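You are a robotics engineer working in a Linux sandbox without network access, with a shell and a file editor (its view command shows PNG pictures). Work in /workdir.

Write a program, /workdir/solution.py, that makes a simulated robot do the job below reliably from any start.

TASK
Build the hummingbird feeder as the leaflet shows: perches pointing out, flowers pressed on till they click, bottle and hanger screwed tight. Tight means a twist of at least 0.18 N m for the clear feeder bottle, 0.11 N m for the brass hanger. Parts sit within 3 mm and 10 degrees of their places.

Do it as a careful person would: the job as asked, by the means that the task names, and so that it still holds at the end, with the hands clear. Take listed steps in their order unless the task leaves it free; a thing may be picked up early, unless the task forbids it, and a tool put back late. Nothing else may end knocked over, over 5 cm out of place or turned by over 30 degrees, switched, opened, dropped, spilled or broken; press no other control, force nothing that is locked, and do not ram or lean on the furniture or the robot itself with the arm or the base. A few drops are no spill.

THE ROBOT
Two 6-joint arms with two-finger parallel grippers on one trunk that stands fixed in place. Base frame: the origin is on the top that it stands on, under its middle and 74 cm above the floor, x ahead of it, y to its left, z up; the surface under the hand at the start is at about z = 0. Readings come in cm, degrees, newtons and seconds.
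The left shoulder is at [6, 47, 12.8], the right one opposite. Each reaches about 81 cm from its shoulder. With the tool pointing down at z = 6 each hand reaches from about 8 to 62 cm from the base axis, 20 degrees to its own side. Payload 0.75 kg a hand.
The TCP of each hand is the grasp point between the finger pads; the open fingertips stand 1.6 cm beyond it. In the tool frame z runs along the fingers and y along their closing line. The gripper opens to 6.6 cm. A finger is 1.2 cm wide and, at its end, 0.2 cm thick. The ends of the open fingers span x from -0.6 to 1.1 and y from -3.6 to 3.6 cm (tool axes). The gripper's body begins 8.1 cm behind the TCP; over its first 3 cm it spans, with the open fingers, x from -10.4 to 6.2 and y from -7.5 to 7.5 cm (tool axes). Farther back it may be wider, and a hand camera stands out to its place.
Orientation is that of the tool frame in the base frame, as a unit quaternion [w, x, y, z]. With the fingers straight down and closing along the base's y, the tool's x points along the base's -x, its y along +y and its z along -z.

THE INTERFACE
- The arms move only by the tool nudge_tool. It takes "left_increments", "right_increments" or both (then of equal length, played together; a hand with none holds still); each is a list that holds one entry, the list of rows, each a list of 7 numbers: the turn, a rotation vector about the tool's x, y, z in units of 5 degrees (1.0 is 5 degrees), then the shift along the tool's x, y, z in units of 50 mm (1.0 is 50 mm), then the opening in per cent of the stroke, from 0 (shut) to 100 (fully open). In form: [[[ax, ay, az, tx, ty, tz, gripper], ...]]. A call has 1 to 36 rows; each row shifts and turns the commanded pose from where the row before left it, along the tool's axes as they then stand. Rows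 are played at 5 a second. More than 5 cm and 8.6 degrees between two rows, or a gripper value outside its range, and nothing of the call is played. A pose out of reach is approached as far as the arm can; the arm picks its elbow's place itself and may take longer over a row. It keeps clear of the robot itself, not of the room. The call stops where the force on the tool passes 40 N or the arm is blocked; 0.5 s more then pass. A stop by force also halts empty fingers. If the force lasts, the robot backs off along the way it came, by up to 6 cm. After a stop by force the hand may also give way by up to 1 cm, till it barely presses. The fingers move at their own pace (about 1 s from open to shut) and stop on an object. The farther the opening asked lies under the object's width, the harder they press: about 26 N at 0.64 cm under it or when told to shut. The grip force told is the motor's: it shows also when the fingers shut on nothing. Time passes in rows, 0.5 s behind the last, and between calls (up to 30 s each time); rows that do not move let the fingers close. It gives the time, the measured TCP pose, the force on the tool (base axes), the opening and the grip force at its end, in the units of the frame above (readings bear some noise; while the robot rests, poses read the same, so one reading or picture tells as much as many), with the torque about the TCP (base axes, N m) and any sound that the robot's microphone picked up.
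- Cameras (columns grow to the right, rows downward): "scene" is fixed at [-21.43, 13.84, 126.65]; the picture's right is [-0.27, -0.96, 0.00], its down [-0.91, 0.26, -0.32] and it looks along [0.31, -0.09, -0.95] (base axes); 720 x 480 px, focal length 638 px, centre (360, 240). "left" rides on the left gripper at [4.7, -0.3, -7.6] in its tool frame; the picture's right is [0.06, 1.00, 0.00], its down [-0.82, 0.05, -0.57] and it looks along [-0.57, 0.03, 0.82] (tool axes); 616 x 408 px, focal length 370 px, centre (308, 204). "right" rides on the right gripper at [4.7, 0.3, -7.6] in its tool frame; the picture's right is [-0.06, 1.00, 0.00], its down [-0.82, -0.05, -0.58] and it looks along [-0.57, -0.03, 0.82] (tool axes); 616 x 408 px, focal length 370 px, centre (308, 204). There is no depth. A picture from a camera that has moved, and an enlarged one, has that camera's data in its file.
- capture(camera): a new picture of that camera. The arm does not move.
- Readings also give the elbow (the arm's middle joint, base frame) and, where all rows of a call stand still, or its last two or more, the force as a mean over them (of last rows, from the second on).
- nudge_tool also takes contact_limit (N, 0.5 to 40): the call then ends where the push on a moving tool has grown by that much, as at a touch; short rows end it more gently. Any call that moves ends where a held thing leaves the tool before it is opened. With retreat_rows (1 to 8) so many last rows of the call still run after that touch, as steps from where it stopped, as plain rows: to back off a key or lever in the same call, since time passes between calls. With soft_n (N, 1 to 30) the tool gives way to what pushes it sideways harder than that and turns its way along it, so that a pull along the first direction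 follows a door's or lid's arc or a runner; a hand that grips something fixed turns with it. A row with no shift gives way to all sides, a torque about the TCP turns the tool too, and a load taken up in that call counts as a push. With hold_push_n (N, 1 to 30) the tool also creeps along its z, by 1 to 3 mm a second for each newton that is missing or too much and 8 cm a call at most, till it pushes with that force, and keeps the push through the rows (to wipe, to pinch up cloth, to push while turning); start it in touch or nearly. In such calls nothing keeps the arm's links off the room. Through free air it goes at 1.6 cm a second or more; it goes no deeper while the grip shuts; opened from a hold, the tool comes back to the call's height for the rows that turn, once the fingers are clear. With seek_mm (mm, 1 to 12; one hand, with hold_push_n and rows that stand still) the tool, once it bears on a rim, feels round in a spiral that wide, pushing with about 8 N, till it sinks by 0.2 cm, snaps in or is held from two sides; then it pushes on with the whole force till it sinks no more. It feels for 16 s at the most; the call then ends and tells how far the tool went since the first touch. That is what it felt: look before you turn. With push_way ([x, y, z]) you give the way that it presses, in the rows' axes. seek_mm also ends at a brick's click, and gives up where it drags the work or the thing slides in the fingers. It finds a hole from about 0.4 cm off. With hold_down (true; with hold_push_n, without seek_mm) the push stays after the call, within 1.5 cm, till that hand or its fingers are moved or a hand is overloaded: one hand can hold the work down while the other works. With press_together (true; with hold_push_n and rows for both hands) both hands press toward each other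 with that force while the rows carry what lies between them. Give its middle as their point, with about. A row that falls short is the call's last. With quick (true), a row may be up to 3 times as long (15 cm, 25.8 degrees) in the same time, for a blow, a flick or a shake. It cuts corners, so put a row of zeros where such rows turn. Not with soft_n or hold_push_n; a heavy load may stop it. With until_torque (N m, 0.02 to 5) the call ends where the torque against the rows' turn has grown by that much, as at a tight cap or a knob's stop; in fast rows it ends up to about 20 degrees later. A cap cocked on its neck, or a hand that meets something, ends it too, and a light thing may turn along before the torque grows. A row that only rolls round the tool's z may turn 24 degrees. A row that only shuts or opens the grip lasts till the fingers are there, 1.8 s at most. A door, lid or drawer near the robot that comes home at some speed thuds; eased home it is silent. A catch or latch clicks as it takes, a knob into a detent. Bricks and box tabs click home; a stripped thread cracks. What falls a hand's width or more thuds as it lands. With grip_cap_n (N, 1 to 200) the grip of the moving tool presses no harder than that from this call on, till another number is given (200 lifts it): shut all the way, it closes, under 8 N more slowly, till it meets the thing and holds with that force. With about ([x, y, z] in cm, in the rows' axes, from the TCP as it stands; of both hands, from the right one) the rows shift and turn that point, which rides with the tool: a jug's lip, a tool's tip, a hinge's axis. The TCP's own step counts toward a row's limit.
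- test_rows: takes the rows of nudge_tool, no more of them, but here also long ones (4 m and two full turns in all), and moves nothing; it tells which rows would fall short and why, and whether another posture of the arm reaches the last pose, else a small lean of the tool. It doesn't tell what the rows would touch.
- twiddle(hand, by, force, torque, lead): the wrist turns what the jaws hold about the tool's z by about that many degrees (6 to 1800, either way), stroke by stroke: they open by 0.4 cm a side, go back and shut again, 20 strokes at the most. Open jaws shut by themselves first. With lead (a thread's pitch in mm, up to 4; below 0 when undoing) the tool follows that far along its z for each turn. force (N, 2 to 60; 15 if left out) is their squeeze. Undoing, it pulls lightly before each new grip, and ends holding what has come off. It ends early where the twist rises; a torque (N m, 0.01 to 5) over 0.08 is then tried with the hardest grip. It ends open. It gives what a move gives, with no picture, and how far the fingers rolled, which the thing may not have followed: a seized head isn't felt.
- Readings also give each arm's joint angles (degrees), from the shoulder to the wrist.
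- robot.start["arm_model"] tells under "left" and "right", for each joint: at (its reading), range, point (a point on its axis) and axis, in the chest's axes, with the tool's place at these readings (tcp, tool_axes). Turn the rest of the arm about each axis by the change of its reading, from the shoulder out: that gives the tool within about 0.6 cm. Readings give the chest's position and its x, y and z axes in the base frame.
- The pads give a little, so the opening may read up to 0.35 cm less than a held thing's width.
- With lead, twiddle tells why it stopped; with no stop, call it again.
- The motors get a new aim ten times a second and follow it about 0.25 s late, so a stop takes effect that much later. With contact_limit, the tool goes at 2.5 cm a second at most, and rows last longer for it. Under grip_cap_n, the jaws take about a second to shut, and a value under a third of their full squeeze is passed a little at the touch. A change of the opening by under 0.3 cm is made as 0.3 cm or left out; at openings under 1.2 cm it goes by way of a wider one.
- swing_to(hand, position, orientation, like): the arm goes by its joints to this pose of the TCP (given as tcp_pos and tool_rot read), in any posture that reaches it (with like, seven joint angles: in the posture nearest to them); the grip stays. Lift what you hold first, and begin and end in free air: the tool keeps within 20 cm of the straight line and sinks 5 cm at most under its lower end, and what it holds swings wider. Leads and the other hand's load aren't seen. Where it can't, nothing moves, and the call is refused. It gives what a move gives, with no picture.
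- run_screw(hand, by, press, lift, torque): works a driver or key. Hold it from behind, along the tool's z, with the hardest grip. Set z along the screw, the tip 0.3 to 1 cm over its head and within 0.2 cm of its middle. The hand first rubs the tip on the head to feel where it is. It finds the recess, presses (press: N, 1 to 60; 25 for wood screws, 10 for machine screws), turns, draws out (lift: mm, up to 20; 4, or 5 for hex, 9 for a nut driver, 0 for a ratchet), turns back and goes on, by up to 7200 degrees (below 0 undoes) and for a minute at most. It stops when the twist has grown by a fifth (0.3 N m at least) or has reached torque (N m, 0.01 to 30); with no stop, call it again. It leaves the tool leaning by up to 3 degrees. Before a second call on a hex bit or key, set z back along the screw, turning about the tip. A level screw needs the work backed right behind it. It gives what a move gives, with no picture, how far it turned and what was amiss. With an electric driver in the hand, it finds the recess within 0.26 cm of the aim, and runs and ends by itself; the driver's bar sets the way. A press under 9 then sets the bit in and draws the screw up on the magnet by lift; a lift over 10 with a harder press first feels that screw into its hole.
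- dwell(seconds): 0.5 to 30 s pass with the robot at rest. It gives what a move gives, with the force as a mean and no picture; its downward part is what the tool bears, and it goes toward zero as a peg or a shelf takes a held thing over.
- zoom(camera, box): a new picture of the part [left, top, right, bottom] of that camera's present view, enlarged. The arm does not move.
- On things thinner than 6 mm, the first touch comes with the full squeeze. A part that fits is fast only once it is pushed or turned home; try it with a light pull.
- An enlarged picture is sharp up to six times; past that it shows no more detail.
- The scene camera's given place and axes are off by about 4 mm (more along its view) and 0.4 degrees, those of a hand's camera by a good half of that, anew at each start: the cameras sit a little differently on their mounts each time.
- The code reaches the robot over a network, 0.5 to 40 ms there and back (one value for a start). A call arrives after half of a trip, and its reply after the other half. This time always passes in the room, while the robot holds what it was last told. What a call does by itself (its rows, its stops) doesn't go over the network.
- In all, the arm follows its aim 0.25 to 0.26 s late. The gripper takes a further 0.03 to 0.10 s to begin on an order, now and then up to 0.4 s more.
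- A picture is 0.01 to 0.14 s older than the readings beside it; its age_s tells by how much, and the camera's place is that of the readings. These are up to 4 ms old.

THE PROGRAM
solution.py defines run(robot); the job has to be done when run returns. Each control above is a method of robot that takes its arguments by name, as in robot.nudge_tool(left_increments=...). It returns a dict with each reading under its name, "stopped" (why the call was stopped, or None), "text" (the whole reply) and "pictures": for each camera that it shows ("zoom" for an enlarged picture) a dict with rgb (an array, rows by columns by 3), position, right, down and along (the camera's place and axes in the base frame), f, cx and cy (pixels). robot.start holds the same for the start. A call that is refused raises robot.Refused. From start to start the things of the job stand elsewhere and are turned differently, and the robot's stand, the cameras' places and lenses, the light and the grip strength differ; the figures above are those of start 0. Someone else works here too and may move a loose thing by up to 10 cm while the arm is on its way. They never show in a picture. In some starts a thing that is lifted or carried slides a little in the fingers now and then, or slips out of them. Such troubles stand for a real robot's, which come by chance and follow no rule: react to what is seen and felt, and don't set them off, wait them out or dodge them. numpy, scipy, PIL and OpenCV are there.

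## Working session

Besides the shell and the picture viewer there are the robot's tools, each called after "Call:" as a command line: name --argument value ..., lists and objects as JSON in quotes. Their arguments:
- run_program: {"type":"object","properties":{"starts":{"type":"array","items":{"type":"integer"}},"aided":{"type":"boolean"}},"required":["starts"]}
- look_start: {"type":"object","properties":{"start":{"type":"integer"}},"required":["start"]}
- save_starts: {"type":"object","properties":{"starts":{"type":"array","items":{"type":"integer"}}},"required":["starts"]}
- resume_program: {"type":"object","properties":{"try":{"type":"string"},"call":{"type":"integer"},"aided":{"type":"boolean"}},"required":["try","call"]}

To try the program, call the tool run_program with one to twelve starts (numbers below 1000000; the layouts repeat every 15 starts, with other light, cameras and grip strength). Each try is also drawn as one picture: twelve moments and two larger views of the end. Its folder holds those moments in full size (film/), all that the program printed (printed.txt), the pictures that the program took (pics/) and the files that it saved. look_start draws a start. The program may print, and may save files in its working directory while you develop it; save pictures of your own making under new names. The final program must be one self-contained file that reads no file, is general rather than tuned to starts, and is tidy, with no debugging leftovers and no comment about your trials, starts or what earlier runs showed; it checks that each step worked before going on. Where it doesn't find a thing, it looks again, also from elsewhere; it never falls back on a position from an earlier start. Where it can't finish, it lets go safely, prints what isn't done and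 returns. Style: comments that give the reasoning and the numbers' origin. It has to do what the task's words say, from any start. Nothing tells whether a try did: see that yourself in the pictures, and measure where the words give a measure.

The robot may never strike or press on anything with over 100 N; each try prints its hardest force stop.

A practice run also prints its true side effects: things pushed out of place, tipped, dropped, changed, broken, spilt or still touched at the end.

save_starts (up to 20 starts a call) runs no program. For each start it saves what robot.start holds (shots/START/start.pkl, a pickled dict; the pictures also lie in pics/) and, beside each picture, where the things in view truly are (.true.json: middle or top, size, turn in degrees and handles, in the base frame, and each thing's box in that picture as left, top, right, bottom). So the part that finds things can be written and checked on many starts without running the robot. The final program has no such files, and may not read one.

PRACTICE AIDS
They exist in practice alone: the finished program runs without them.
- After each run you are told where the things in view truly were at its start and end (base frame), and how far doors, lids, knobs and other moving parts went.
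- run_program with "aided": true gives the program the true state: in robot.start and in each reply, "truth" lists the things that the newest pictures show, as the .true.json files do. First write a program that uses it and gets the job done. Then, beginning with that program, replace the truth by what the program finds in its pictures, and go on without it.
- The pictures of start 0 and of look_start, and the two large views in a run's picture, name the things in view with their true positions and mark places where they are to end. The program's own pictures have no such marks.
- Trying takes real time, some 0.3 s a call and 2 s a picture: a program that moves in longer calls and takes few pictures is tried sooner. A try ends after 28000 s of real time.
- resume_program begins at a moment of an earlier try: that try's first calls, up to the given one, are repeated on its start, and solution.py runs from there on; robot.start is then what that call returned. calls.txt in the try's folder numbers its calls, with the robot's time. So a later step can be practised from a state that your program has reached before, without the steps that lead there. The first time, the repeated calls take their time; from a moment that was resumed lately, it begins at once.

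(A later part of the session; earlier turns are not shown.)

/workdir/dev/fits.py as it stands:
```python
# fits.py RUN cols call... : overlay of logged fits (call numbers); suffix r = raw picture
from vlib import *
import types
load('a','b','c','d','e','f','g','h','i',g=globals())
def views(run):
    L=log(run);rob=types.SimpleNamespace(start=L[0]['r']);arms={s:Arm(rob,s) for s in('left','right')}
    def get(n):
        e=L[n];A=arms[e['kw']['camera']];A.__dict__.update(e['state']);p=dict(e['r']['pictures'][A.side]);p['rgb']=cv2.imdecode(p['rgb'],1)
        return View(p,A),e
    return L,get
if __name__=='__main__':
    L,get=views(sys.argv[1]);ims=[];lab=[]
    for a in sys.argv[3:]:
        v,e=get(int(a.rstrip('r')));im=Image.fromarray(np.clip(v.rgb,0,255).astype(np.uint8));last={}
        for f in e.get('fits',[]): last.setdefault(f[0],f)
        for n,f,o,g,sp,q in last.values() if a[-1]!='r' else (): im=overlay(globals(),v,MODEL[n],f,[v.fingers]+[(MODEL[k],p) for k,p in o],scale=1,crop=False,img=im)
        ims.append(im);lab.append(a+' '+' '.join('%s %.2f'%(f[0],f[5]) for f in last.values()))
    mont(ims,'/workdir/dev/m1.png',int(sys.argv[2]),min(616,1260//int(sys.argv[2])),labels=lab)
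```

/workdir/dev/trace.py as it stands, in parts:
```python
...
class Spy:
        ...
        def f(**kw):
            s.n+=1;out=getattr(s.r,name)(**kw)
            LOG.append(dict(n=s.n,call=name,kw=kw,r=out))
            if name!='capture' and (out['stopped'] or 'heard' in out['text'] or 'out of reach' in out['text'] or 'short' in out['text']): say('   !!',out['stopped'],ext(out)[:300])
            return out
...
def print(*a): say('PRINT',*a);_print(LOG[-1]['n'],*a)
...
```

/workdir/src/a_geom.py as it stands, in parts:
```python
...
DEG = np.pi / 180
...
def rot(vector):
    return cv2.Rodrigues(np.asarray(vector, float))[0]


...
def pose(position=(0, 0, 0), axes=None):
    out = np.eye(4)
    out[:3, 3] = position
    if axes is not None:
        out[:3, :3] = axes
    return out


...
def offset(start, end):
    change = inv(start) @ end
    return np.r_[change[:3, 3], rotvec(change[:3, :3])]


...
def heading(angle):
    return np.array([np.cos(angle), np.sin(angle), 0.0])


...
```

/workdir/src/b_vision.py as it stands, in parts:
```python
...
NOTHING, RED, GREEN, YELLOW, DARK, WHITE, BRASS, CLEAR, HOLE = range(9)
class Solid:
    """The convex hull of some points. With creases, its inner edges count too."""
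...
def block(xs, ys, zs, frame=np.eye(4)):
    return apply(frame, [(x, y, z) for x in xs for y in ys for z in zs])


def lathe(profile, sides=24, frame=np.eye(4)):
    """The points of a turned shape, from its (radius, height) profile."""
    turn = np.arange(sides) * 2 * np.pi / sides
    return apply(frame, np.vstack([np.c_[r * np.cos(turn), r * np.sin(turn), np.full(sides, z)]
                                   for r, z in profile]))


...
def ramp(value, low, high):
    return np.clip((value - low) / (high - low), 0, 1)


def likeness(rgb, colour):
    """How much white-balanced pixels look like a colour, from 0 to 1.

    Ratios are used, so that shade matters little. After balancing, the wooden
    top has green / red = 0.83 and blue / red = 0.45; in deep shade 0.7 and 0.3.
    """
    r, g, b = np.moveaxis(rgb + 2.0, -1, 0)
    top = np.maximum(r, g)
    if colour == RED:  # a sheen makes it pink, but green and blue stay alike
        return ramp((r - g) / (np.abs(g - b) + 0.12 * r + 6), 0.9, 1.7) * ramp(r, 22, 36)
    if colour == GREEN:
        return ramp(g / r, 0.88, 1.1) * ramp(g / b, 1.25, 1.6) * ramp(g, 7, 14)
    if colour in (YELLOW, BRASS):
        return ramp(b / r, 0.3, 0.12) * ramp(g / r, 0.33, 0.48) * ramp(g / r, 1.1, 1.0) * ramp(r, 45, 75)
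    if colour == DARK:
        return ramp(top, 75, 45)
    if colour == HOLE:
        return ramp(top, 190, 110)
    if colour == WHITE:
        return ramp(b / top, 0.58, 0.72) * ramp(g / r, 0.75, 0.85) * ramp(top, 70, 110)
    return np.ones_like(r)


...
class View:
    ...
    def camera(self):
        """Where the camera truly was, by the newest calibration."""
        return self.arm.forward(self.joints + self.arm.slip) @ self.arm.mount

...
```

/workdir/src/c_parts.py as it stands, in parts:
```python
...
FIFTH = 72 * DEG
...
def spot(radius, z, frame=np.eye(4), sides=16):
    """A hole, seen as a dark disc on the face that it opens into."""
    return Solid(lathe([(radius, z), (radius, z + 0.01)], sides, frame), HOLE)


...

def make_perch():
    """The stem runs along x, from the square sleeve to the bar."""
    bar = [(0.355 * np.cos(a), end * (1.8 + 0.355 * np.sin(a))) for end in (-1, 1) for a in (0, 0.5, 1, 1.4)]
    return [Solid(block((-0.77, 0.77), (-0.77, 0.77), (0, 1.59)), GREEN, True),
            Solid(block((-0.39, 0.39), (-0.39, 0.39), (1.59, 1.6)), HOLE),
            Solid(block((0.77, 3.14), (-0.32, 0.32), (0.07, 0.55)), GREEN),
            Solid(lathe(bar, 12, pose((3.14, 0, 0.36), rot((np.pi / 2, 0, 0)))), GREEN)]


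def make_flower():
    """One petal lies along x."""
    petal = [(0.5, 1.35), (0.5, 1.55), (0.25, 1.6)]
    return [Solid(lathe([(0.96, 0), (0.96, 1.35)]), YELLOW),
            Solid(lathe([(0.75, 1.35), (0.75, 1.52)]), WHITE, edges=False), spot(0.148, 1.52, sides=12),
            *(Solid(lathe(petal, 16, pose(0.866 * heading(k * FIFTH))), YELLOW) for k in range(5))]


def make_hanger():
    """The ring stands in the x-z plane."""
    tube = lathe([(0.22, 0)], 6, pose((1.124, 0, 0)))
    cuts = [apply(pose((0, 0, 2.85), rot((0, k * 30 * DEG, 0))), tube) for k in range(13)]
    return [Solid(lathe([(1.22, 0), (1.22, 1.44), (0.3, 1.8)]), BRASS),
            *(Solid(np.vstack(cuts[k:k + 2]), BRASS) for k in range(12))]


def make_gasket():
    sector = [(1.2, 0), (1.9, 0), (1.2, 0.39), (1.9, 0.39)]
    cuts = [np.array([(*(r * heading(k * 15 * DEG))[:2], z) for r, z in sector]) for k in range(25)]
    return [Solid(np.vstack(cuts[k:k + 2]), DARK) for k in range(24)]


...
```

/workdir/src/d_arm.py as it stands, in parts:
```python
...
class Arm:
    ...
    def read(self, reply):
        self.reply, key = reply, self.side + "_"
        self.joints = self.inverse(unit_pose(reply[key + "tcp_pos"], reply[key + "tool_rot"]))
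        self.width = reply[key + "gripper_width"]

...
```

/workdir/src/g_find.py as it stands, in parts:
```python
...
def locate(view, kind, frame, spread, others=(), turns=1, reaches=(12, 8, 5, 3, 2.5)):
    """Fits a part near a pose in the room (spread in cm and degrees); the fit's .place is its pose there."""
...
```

View /workdir/dev/m1.png

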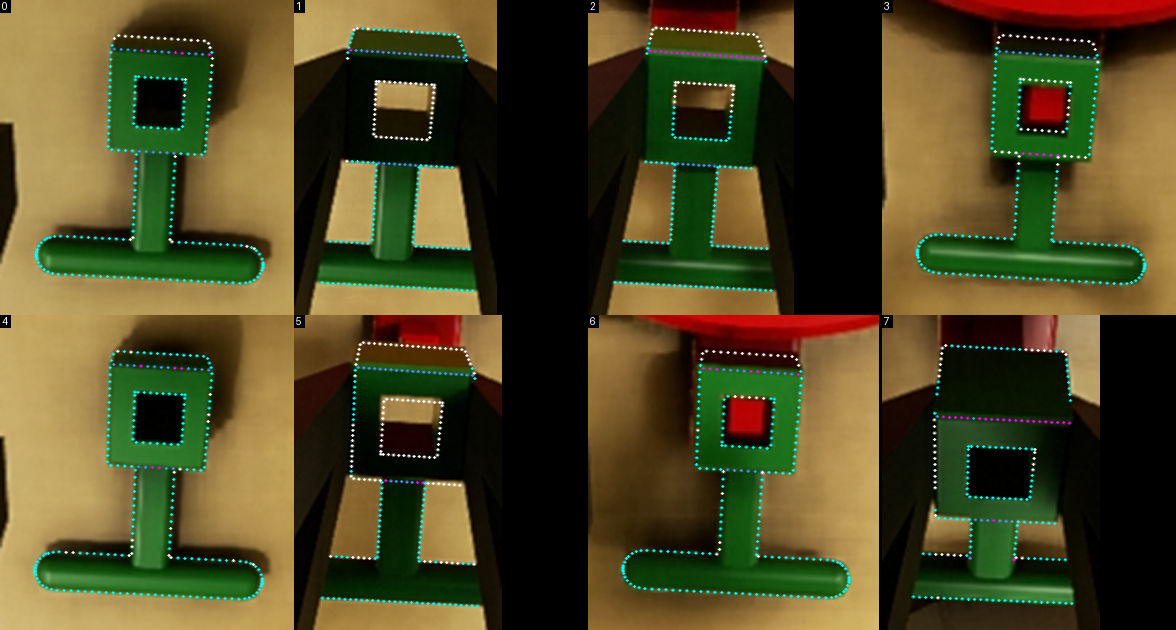

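```bash
cd /workdir; python - <<'E'
p='/workdir/src/b_vision.py';s=open(p).read()
s=s.replace('''    if colour == GREEN:
        return ramp(g / r, 0.88, 1.1) * ramp(g / b, 1.25, 1.6) * ramp(g, 7, 14)
''','''    if colour == GREEN:  # between the fingers it may be all but black
        return np.maximum(ramp(g / r, 0.88, 1.1) * ramp(g / b, 1.25, 1.6), 0.6 * ramp(top, 36, 22))
''').replace('''    if colour == HOLE:
        return ramp(top, 190, 110)
''','').replace('''            if colour == HOLE:
                border = ramp(after[rows].max(-1) / (before[rows].max(-1) + 5), 1.1, 1.5)
''','''            if colour == HOLE:  # mostly dark, but the table may shine through
                contrast = (after[rows].max(-1) + 5) / (before[rows].max(-1) + 5)
                border = ramp(contrast, 1.15, 1.5) + 0.6 * ramp(contrast, 0.6, 0.4)
''')
open(p,'w').write(s)
p='/workdir/src/c_parts.py';s=open(p).read()
a=s.index('def make_perch');b=s.index('def make_hanger')
s=s[:a]+'''def make_perch():
    """The stem runs along x, from the square sleeve to the bar."""
    bar = [(0.355 * np.cos(a), end * (1.77 + 0.355 * np.sin(a))) for end in (-1, 1) for a in (0, 0.5, 1, 1.4)]
    return [Solid(block((-0.785, 0.785), (-0.785, 0.785), (0, 1.56)), GREEN, True),
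            Solid(block((-0.39, 0.39), (-0.39, 0.39), (1.56, 1.57)), HOLE),
            Solid(block((0.78, 3.12), (-0.335, 0.335), (0.07, 0.54)), GREEN),
            Solid(lathe(bar, 12, pose((3.12, 0, 0.39), rot((np.pi / 2, 0, 0)))), GREEN)]


def make_flower():
    """One petal lies along x."""
    petal = [(0.573 * np.cos(a), 1.45 + 0.23 * np.sin(a)) for a in (-0.9, -0.35, 0.1, 0.5, 1)]
    return [Solid(lathe([(0.95, 0), (0.95, 1.35)]), YELLOW),
            Solid(lathe([(0.55, 1.35), (0.55, 1.66)], 10), WHITE, edges=False) if 0 else
            Solid(lathe([(0.6, 1.35), (0.6, 1.53)], 10), WHITE, edges=False), spot(0.143, 1.53, sides=12),
            *(Solid(lathe(petal, 16, pose(0.806 * heading(k * FIFTH))), YELLOW) for k in range(5))]


'''.replace('''            Solid(lathe([(0.55, 1.35), (0.55, 1.66)], 10), WHITE, edges=False) if 0 else
''','')+s[b:]
s=s.replace('''def make_gasket():
    sector = [(1.2, 0), (1.9, 0), (1.2, 0.39), (1.9, 0.39)]
    cuts = [np.array([(*(r * heading(k * 15 * DEG))[:2], z) for r, z in sector]) for k in range(25)]
    return [Solid(np.vstack(cuts[k:k + 2]), DARK) for k in range(24)]''','''def make_gasket(width=3.8):
    """Between the fingers the ring is squashed along y."""
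    sector = [(1.2, 0), (1.9, 0), (1.2, 0.39), (1.9, 0.39)]
    cuts = [np.array([(*(r * heading(k * 15 * DEG))[:2], z) for r, z in sector]) for k in range(25)]
    return [Solid(np.vstack(cuts[k:k + 2]) * (1, width / 3.8, 1), DARK) for k in range(24)]''')
open(p,'w').write(s)
E
cd dev; cat > o2.py <<'E'
from fits import *
L,get=views(sys.argv[1]);prev=None
for e in L:
    F=[f for f in e.get('fits',[]) if f[0] in sys.argv[2:]]
    if len(F)==2:
        v,_=get(e['n']);kind=F[0][0]
        if prev is None or e['n']-prev>8: taken=F[0][3]
        prev=e['n'];G=v.camera@taken
        a=locate(v,kind,G,(0.1,0.04,0.05,0.7,1.2,1.5),reaches=(8,5,3,2.5));b=locate(v,kind,G,(.4,.05,.3,1,6,1.5),reaches=(24,16,10,6,3,2.5))
        s=[10,10,10,57,57,57];i=[0,2,4]
        print(e['n'],kind,'%.2f %.2f'%(a.quality,b.quality),(offset(G,a.place)*s)[i].round(1),(offset(G,b.place)*s)[i].round(1),(np.sqrt(np.diag(b.covariance))*s)[i].round(1))
E
python o2.py 020 perch flower
```

```text
53 perch 0.87 0.88 [-0.   0.1 -0.5] [-0.1  0.3 -0.5] [0.2 0.5 0.4]
55 perch 0.72 0.73 [ 0.2 -0.  -0.2] [ 0.5 -0.7 -0.5] [0.6 1.3 0.7]
59 perch 0.79 0.80 [ 0.2 -0.  -0.2] [ 0.5 -0.8 -0.6] [0.6 1.2 0.7]
72 perch 0.88 0.88 [ 0.2  0.1 -0.3] [ 0.2  0.2 -0.3] [0.2 0.5 0.4]
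74 perch 0.76 0.61 [ 0.3  0.1 -0.2] [ 4.  -3.2  5.1] [0.4 0.8 0.7]
78 perch 0.67 0.65 [ 0.3 -0.  -0.2] [ 0.6 -0.6 -0.5] [0.7 1.5 0.8]
91 perch 0.85 0.84 [0.6 0.1 0.4] [0.6 0.1 0.4] [0.4 0.5 0.3]
93 perch 0.81 0.81 [0.6 0.1 0.3] [0.7 0.1 0.3] [0.4 0.5 0.3]
97 perch 0.80 0.81 [0.6 0.1 0.3] [0.6 0.1 0.3] [0.4 0.5 0.4]
101 perch 0.82 0.81 [0.7 0.1 0.3] [0.7 0.1 0.3] [0.4 0.5 0.3]
106 perch 0.80 0.81 [0.6 0.1 0.3] [0.7 0.  0.3] [0.4 0.5 0.3]
111 perch 0.81 0.81 [0.6 0.1 0.4] [0.6 0.1 0.4] [0.5 0.6 0.4]
124 perch 0.85 0.85 [1.2 0.2 0.7] [1.2 0.2 0.7] [0.4 0.5 0.3]
126 perch 0.79 0.79 [1.1 0.1 0.9] [1.1 0.2 0.9] [0.4 0.5 0.3]
130 perch 0.78 0.77 [1.  0.1 0.8] [1.  0.2 0.9] [0.5 0.6 0.4]
143 perch 0.89 0.89 [1.2 0.2 0.3] [1.1 0.2 0.3] [0.4 0.5 0.3]
145 perch 0.86 0.85 [1.1 0.2 0.2] [1.1 0.2 0.3] [0.5 0.6 0.4]
150 perch 0.86 0.84 [1.  0.3 0.2] [1.  0.4 0.3] [0.5 0.6 0.3]
155 perch 0.84 0.81 [1.  0.3 0.2] [0.7 0.7 0.4] [0.5 0.6 0.3]
160 perch 0.85 0.83 [1.  0.3 0.2] [0.9 0.5 0.3] [0.5 0.6 0.3]
173 flower 0.85 0.85 [ 1.1 -0.1  0.1] [ 1.4 -0.4 -0.3] [0.3 0.5 0.9]
175 flower 0.66 0.99 [-2.5  0.  -1.2] [-1.   0.1 -7.4] [0.6 0.4 2.3]
180 flower 0.61 0.97 [-2.5  0.  -1.1] [-0.8  0.2 -8. ] [0.7 0.5 2.6]
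184 flower 0.63 0.97 [-2.5  0.  -1.1] [-0.9  0.1 -7.7] [0.7 0.5 2.6]
186 flower 0.58 0.91 [-2.5  0.  -1.1] [-0.8  0.2 -8.2] [0.7 0.4 2.8]
191 flower 0.58 0.95 [-2.5  0.  -1.1] [-0.7  0.3 -8.5] [0.6 0.4 2.6]
205 flower 0.79 0.80 [ 0.8 -0.1 -0. ] [ 1.  -0.4 -0.5] [0.3 0.5 0.9]
207 flower 0.82 0.82 [ 0.8  0.2 -0.5] [ 0.8  0.3 -0.9] [0.2 0.5 0.8]
210 flower 0.76 0.76 [ 0.8  0.2 -0.5] [ 0.8  0.5 -0.9] [0.4 0.5 1.1]
214 flower 0.68 0.79 [ 0.8  0.3 -0.4] [ 1.6  0.4 -3.4] [0.4 0.5 1.2]
217 flower 0.66 0.80 [ 0.8  0.3 -0.3] [ 1.6  0.4 -3.5] [0.4 0.5 1.2]
232 flower 0.87 0.90 [ 0.8 -0.1 -0.3] [ 0.9 -0.  -1.3] [0.2 0.4 0.7]
234 flower 0.87 0.87 [ 0.8  0.2 -0.3] [ 0.7  0.5 -1.5] [0.3 0.4 0.7]
239 flower 0.92 0.92 [ 0.7  0.2 -0.4] [ 0.7  0.5 -1.2] [0.2 0.4 0.7]
244 flower 0.86 0.88 [ 0.7  0.1 -0.3] [ 0.7  0.4 -1.3] [0.3 0.4 0.7]
248 flower 0.90 0.89 [ 0.7  0.2 -0.2] [ 0.6  0.5 -1.1] [0.2 0.4 0.7]
251 flower 0.93 0.93 [ 0.7  0.1 -0.1] [ 0.6  0.4 -0.9] [0.3 0.4 0.7]
255 flower 0.92 0.94 [ 0.7  0.1 -0.1] [ 0.6  0.4 -0.9] [0.3 0.4 0.7]
260 flower 0.93 0.93 [ 0.7  0.1 -0.1] [ 0.6  0.3 -0.8] [0.2 0.4 0.7]
264 flower 0.93 0.91 [ 0.7  0.2 -0.2] [ 0.6  0.5 -1. ] [0.2 0.4 0.7]
269 flower 0.91 0.93 [ 0.7  0.1 -0.1] [ 0.6  0.4 -0.8] [0.3 0.4 0.7]
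284 flower 0.81 0.82 [ 1.1 -0.2  0.3] [ 1.2 -0.5  0.1] [0.3 0.5 0.8]
286 flower 0.89 0.91 [0.9 0.3 0. ] [ 0.9  0.6 -0.1] [0.2 0.4 0.8]
288 flower 0.89 0.88 [ 1.   0.3 -0. ] [ 0.9  0.5 -0.1] [0.2 0.4 0.8]
303 flower 0.80 0.81 [ 0.8  0.2 -0.5] [ 0.8  0.4 -0.9] [0.2 0.5 0.8]
305 flower 0.79 0.81 [ 0.8  0.2 -0.2] [ 0.8  0.4 -0.7] [0.2 0.5 0.8]
307 flower 0.87 0.86 [ 0.8  0.2 -0.1] [ 0.8  0.4 -0.6] [0.3 0.5 0.8]
```

```bash
cd /workdir; wc -l src/*.py; cat src/a_geom.py src/b_vision.py
```

```text
   77 src/a_geom.py
  255 src/b_vision.py
   87 src/c_parts.py
  212 src/d_arm.py
   25 src/e_calib.py
  122 src/f_room.py
  133 src/g_find.py
  330 src/h_hands.py
  200 src/i_job.py
 1441 total
from collections import namedtuple
from itertools import product

import cv2
import numpy as np
from scipy.optimize import least_squares
from scipy.spatial import ConvexHull
from scipy.spatial.transform import Rotation

DEG = np.pi / 180
EX, EY, EZ = np.eye(3)


# ----------------------------------------------------------------------------
# Poses: 4 x 4 matrices, lengths in cm, angles in radians unless marked.
# ----------------------------------------------------------------------------

def rot(vector):
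    return cv2.Rodrigues(np.asarray(vector, float))[0]


def rotvec(matrix):
    return Rotation.from_matrix(matrix).as_rotvec()


def pose(position=(0, 0, 0), axes=None):
    out = np.eye(4)
    out[:3, 3] = position
    if axes is not None:
        out[:3, :3] = axes
    return out


def upright(x, y, z=0.0, yaw=0.0):
    return pose((x, y, z), rot((0, 0, yaw)))


def inv(frame):
    return pose(-frame[:3, :3].T @ frame[:3, 3], frame[:3, :3].T)


def apply(frame, points):
    return np.asarray(points) @ frame[:3, :3].T + frame[:3, 3]


def step(change):
    """The pose for a small change (shift, turn); offset() is its inverse."""
    return pose(change[:3], rot(change[3:]))


def offset(start, end):
    change = inv(start) @ end
    return np.r_[change[:3, 3], rotvec(change[:3, :3])]


def yaw_of(frame):
    return np.arctan2(frame[1, 0], frame[0, 0])


def tilt_of(frame):
    return np.arccos(np.clip(frame[2, 2], -1, 1))


def wrap(angle, period=2 * np.pi):
    return (angle + period / 2) % period - period / 2


def heading(angle):
    return np.array([np.cos(angle), np.sin(angle), 0.0])


def norm(vector):
    return np.linalg.norm(vector, axis=-1)


def skew(v):
    return np.array([[0, -v[2], v[1]], [v[2], 0, -v[0]], [-v[1], v[0], 0]])


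# ----------------------------------------------------------------------------
# Seeing: a part is a set of convex solids whose edges are fitted to a picture.
# ----------------------------------------------------------------------------

NOTHING, RED, GREEN, YELLOW, DARK, WHITE, BRASS, CLEAR, HOLE = range(9)


class Solid:
    """The convex hull of some points. With creases, its inner edges count too."""

    def __init__(self, points, colour, creases=False, edges=True):
        self.points, self.colour = np.asarray(points, float), colour
        hull = ConvexHull(self.points)
        _, first, face = np.unique(hull.equations.round(4) + 0.0, axis=0,
                                   return_index=True, return_inverse=True)
        self.planes, face = hull.equations[first], face.ravel()
        self.edges = np.array([
            [*np.delete(corners, k), face[i], face[j]]
            for i, corners in enumerate(hull.simplices) if edges
            for k, j in enumerate(hull.neighbors[i]) if j > i and face[i] != face[j]],
            int).reshape(-1, 4)
        normals = self.planes[self.edges[:, 2:], :3]
        self.sharp = creases & ((normals[:, 0] * normals[:, 1]).sum(1) < 0.5)
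        self.middle = self.points.mean(0)
        self.radius = norm(self.points - self.middle).max()

    def entry(self, eye, rays):
        """At what multiple of each ray from the eye it enters the solid (inf: never)."""
        out = np.full(len(rays), np.inf)
        near = norm(np.cross(rays, self.middle - eye)) < self.radius * norm(rays)
        if near.any():
            slope = rays[near] @ self.planes[:, :3].T
            slope[slope == 0] = 1e-12
            reach = -(self.planes[:, :3] @ eye + self.planes[:, 3]) / slope
            enter = np.where(slope < 0, reach, 0).max(1)
            leave = np.where(slope > 0, reach, np.inf).min(1)
            out[near] = np.where(enter < leave, enter, np.inf)
        return out


def block(xs, ys, zs, frame=np.eye(4)):
    return apply(frame, [(x, y, z) for x in xs for y in ys for z in zs])


def lathe(profile, sides=24, frame=np.eye(4)):
    """The points of a turned shape, from its (radius, height) profile."""
    turn = np.arange(sides) * 2 * np.pi / sides
    return apply(frame, np.vstack([np.c_[r * np.cos(turn), r * np.sin(turn), np.full(sides, z)]
                                   for r, z in profile]))


def cast(bodies, rays):
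    """Depth multiple and colour of what rays from the camera meet first among (solids, pose)."""
    depth, colour = np.full(len(rays), np.inf), np.full(len(rays), NOTHING)
    for solids, frame in bodies:
        eye, local = inv(frame)[:3, 3], rays @ frame[:3, :3]
        for solid in solids:
            entry = solid.entry(eye, local)
            colour[entry < depth] = solid.colour
            depth = np.minimum(depth, entry)
    return depth, colour


def ramp(value, low, high):
    return np.clip((value - low) / (high - low), 0, 1)


def likeness(rgb, colour):
    """How much white-balanced pixels look like a colour, from 0 to 1.

    Ratios are used, so that shade matters little. After balancing, the wooden
    top has green / red = 0.83 and blue / red = 0.45; in deep shade 0.7 and 0.3.
    """
    r, g, b = np.moveaxis(rgb + 2.0, -1, 0)
    top = np.maximum(r, g)
    if colour == RED:  # a sheen makes it pink, but green and blue stay alike
        return ramp((r - g) / (np.abs(g - b) + 0.12 * r + 6), 0.9, 1.7) * ramp(r, 22, 36)
    if colour == GREEN:  # between the fingers it may be all but black
        return np.maximum(ramp(g / r, 0.88, 1.1) * ramp(g / b, 1.25, 1.6), 0.6 * ramp(top, 36, 22))
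    if colour in (YELLOW, BRASS):
        return ramp(b / r, 0.3, 0.12) * ramp(g / r, 0.33, 0.48) * ramp(g / r, 1.1, 1.0) * ramp(r, 45, 75)
    if colour == DARK:
        return ramp(top, 75, 45)
    if colour == WHITE:
        return ramp(b / top, 0.58, 0.72) * ramp(g / r, 0.75, 0.85) * ramp(top, 70, 110)
    return np.ones_like(r)


def told_camera(picture):
    axes = np.column_stack([picture["right"], picture["down"], picture["along"]])
    return pose(picture["position"], Rotation.from_matrix(axes).as_matrix())


class View:
    """A picture from a hand's camera, with its pinhole model and the arm's state."""

    def __init__(self, picture, arm):
        self.rgb = picture["rgb"].astype(np.float32) * np.float32(arm.gain)
        self.height, self.width = self.rgb.shape[:2]
        self.f, self.centre = picture["f"], np.array([picture["cx"], picture["cy"]]) - 0.5
        self.arm, self.likes = arm, {}
        self.joints = arm.inverse(told_camera(picture) @ inv(arm.told_mount))
        self.fingers = (fingers(arm.width), inv(arm.mount))
        self.free = np.ones((self.height, self.width), np.uint8)  # where the fingers hide nothing
        for solid in self.fingers[0]:
            corners = np.clip(self.project(apply(self.fingers[1], solid.points)), -2e4, 2e4)
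            cv2.fillConvexPoly(self.free, cv2.convexHull(corners.astype(np.int32)), 0)
        self.free = cv2.erode(self.free, np.ones((15, 15), np.uint8))

    @property
    def camera(self):
        """Where the camera truly was, by the newest calibration."""
        return self.arm.forward(self.joints + self.arm.slip) @ self.arm.mount

    def like(self, colour):
        if colour not in self.likes:
            self.likes[colour] = likeness(cv2.blur(self.rgb, (3, 3)), colour)
        return self.likes[colour]

    def project(self, points):
        return self.centre + self.f * points[..., :2] / np.maximum(points[..., 2:], 1e-3)

    def rays(self, pixels):
        pixels = np.asarray(pixels, float)
        return np.concatenate([(pixels - self.centre) / self.f, np.ones_like(pixels[..., :1])], -1)

    def inside(self, pixels, margin=0):
        return ((pixels >= margin) & (pixels <= [self.width - 1 - margin, self.height - 1 - margin])).all(-1)

    def sample(self, pixels):
        flat = pixels.reshape(len(pixels), -1, 2).astype(np.float32)
        return cv2.remap(self.rgb, flat[..., 0], flat[..., 1], cv2.INTER_LINEAR,
                         borderMode=cv2.BORDER_REPLICATE).reshape(*pixels.shape[:-1], 3)


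class Outline:
    """Points on those edges of a posed part that a view ought to show."""

    def __init__(self, view, solids, frame, others=(), spacing=4.0):
        eye = inv(frame)[:3, 3]
        ends, sides, inner, colour, source = [], [], [], [], []
        for index, solid in enumerate(solids):
            facing = (solid.planes[:, :3] @ eye + solid.planes[:, 3] > 0)[solid.edges[:, 2:]]
            crease = facing.all(1) & solid.sharp
            shown = crease | (facing.sum(1) == 1)
            ends.append(solid.points[solid.edges[shown, :2]])
            inner.append(crease[shown])
            sides.append(np.tile(solid.middle, (shown.sum(), 1)))
            colour.append(np.full(shown.sum(), solid.colour))
            source.append(np.c_[np.full(shown.sum(), index), solid.edges[shown, :2]])
        ends, sides, inner, colour, source = map(np.concatenate, (ends, sides, inner, colour, source))
        seen = apply(frame, ends)
        run = np.diff(view.project(seen), axis=1)[:, 0]
        length = norm(run) * (seen[..., 2].min(1) > 1.0)
        count = np.minimum(np.ceil(length / spacing), 150).astype(int)
        edge = np.repeat(np.arange(len(ends)), count)
        part = (np.arange(len(edge)) - (np.cumsum(count) - count)[edge] + 0.5) / count[edge]
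        points = ends[edge, 0] + part[:, None] * (ends[edge, 1] - ends[edge, 0])
        seen = apply(frame, points)
        pixels = view.project(seen)
        normals = run[edge] @ np.array([[0.0, 1.0], [-1.0, 0.0]]) / length[edge, None]
        normals *= np.sign(((pixels - view.project(apply(frame, sides[edge]))) * normals).sum(1) + 1e-9)[:, None]

        # An edge counts if the rays just beside it get as far as it does, and
        # if it is more than a seam where one solid runs into its neighbour.
        keep = np.flatnonzero(view.inside(pixels, 3))
        bodies = [(solids, frame), *others]
        depth, behind = cast(bodies, view.rays(pixels[keep] + 0.6 * normals[keep]))
        gap = depth - seen[keep, 2]
        differs = np.where(behind == WHITE, YELLOW, behind) != colour[edge[keep]]  # a flower's heart is flush
        good = np.where(inner[edge[keep]], gap > -0.12, gap > np.where(differs, -0.12, 0.25))
        if others:
            for side in (-2.5, 2.5):
                depth = cast(others, view.rays(pixels[keep] + side * normals[keep]))[0]
                good &= depth > seen[keep, 2]
        keep, edge = keep[good], edge[keep[good]]
        self.points, self.pixels, self.normals = points[keep], pixels[keep], normals[keep]
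        self.colour, self.faint = colour[edge], inner[edge] | ~differs[good]
        self.weight = np.minimum(length[edge] / count[edge] / spacing, 1) * np.where(self.faint, 0.35, 1)
        self.source, self.part = source[edge], part[keep]

    def match(self, view, reach):
        """How far along its normal (px) the picture shows each point's edge, and how surely."""
        if not len(self.points):
            return np.zeros(0), np.zeros(0)
        half, pad = int(2 * reach), 5  # in steps of half a pixel
        along = np.arange(-half - pad, half + pad + 1) / 2
        line = self.pixels[:, None] + along[:, None] * self.normals[:, None]
        beside = self.normals[:, None, ::-1] * (1, -1)
        rgb = (view.sample(line - beside) + view.sample(line) + view.sample(line + beside)) / 3
        slope = norm(rgb[:, 2:] - rgb[:, :-2])[:, pad - 2:2 - pad]
        peak = (slope[:, 1:-1] >= slope[:, :-2]) & (slope[:, 1:-1] > slope[:, 2:])
        before, after = rgb[:, pad - 4:-pad - 4], rgb[:, pad + 4:4 - pad]
        score = np.zeros(peak.shape)
        for colour in np.unique(self.colour):
            rows = self.colour == colour
            within, beyond = likeness(before[rows], colour), likeness(after[rows], colour)
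            if colour == HOLE:  # mostly dark, but the table may shine through
                contrast = (after[rows].max(-1) + 5) / (before[rows].max(-1) + 5)
                border = ramp(contrast, 1.15, 1.5) + 0.6 * ramp(contrast, 0.6, 0.4)
            else:
                border = np.where(self.faint[rows, None] | (colour == CLEAR), beyond, ramp(within - beyond, 0.1, 0.6))
            score[rows] = within * border
        strength = slope[:, 1:-1] / (slope[:, 1:-1] + 6 + 0.04 * (before + after).max(-1))
        score *= peak * strength * view.inside(line[:, pad:-pad], 1)
        best = (score * np.exp(-0.5 * (along[pad:-pad] / (0.8 * reach)) ** 2)).argmax(1)
        rows = np.arange(len(best))
        a, b, c = (slope[rows, best + k] for k in range(3))
        shift = along[pad + best] + 0.25 * np.clip((a - c) / np.minimum(a - 2 * b + c, -1e-6), -1, 1)
        return shift, ramp(score[rows, best], 0.12, 0.45)

    def jacobian(self, view, frame):
        """Pixels along the normals for a small change of the part's pose, in its own axes."""
        seen = apply(frame, self.points)
        pull = np.c_[self.normals, -(self.normals * seen[:, :2]).sum(1) / seen[:, 2]]
        pull = (pull * view.f / seen[:, 2:]) @ frame[:3, :3]
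        return np.c_[pull, np.cross(self.points, pull)]


class Fit:
    """A part's pose in a view: starts at a guess that is good to the given spread.

    The spread is a covariance, or six deviations, in the part's own axes.
    quality is the share of its strong edges that the picture shows in place;
    info is the inverse covariance that the picture alone gives.
    """

    # Neighbouring edge points err together, so each counts as one of 1.5 px.
    NOISE = 1.5

    def __init__(self, view, solids, guess, spread, others=(), reaches=(12, 8, 5, 3, 2.5), start=None):
        spread = np.asarray(spread, float)
        prior = np.linalg.inv(spread if spread.ndim == 2 else np.diag(spread ** 2))
        self.frame = guess if start is None else start
        self.info, self.quality, self.support = np.zeros((6, 6)), 0.0, 0.0
        for reach in reaches:
            outline = Outline(view, solids, self.frame, others, 4.0 if reach < 6 else 6.0)
            if outline.weight.sum() < 4:
                self.quality = self.support = 0.0
                return
            shift, sure = outline.match(view, reach)
            jacobian, drift = outline.jacobian(view, self.frame), offset(guess, self.frame)
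            change = np.zeros(6)
            for scale in np.array([1, 0.6, 0.4, 0.28, 0.22, 0.22]) * reach:
                miss = shift - jacobian @ change
                weight = outline.weight * sure / (1 + (miss / scale) ** 2) ** 2 / self.NOISE ** 2
                self.info = jacobian.T @ (weight[:, None] * jacobian)
                change = np.linalg.solve(self.info + prior, jacobian.T @ (weight * shift) - prior @ drift)
            self.frame = self.frame @ step(change)
        strong = outline.weight * np.where(outline.faint, 0.3, 1)
        self.support = float((strong * sure * (np.abs(shift - jacobian @ change) < 1.2)).sum())
        self.quality = self.support / strong.sum()
        self.covariance = np.linalg.inv(self.info + prior)
```

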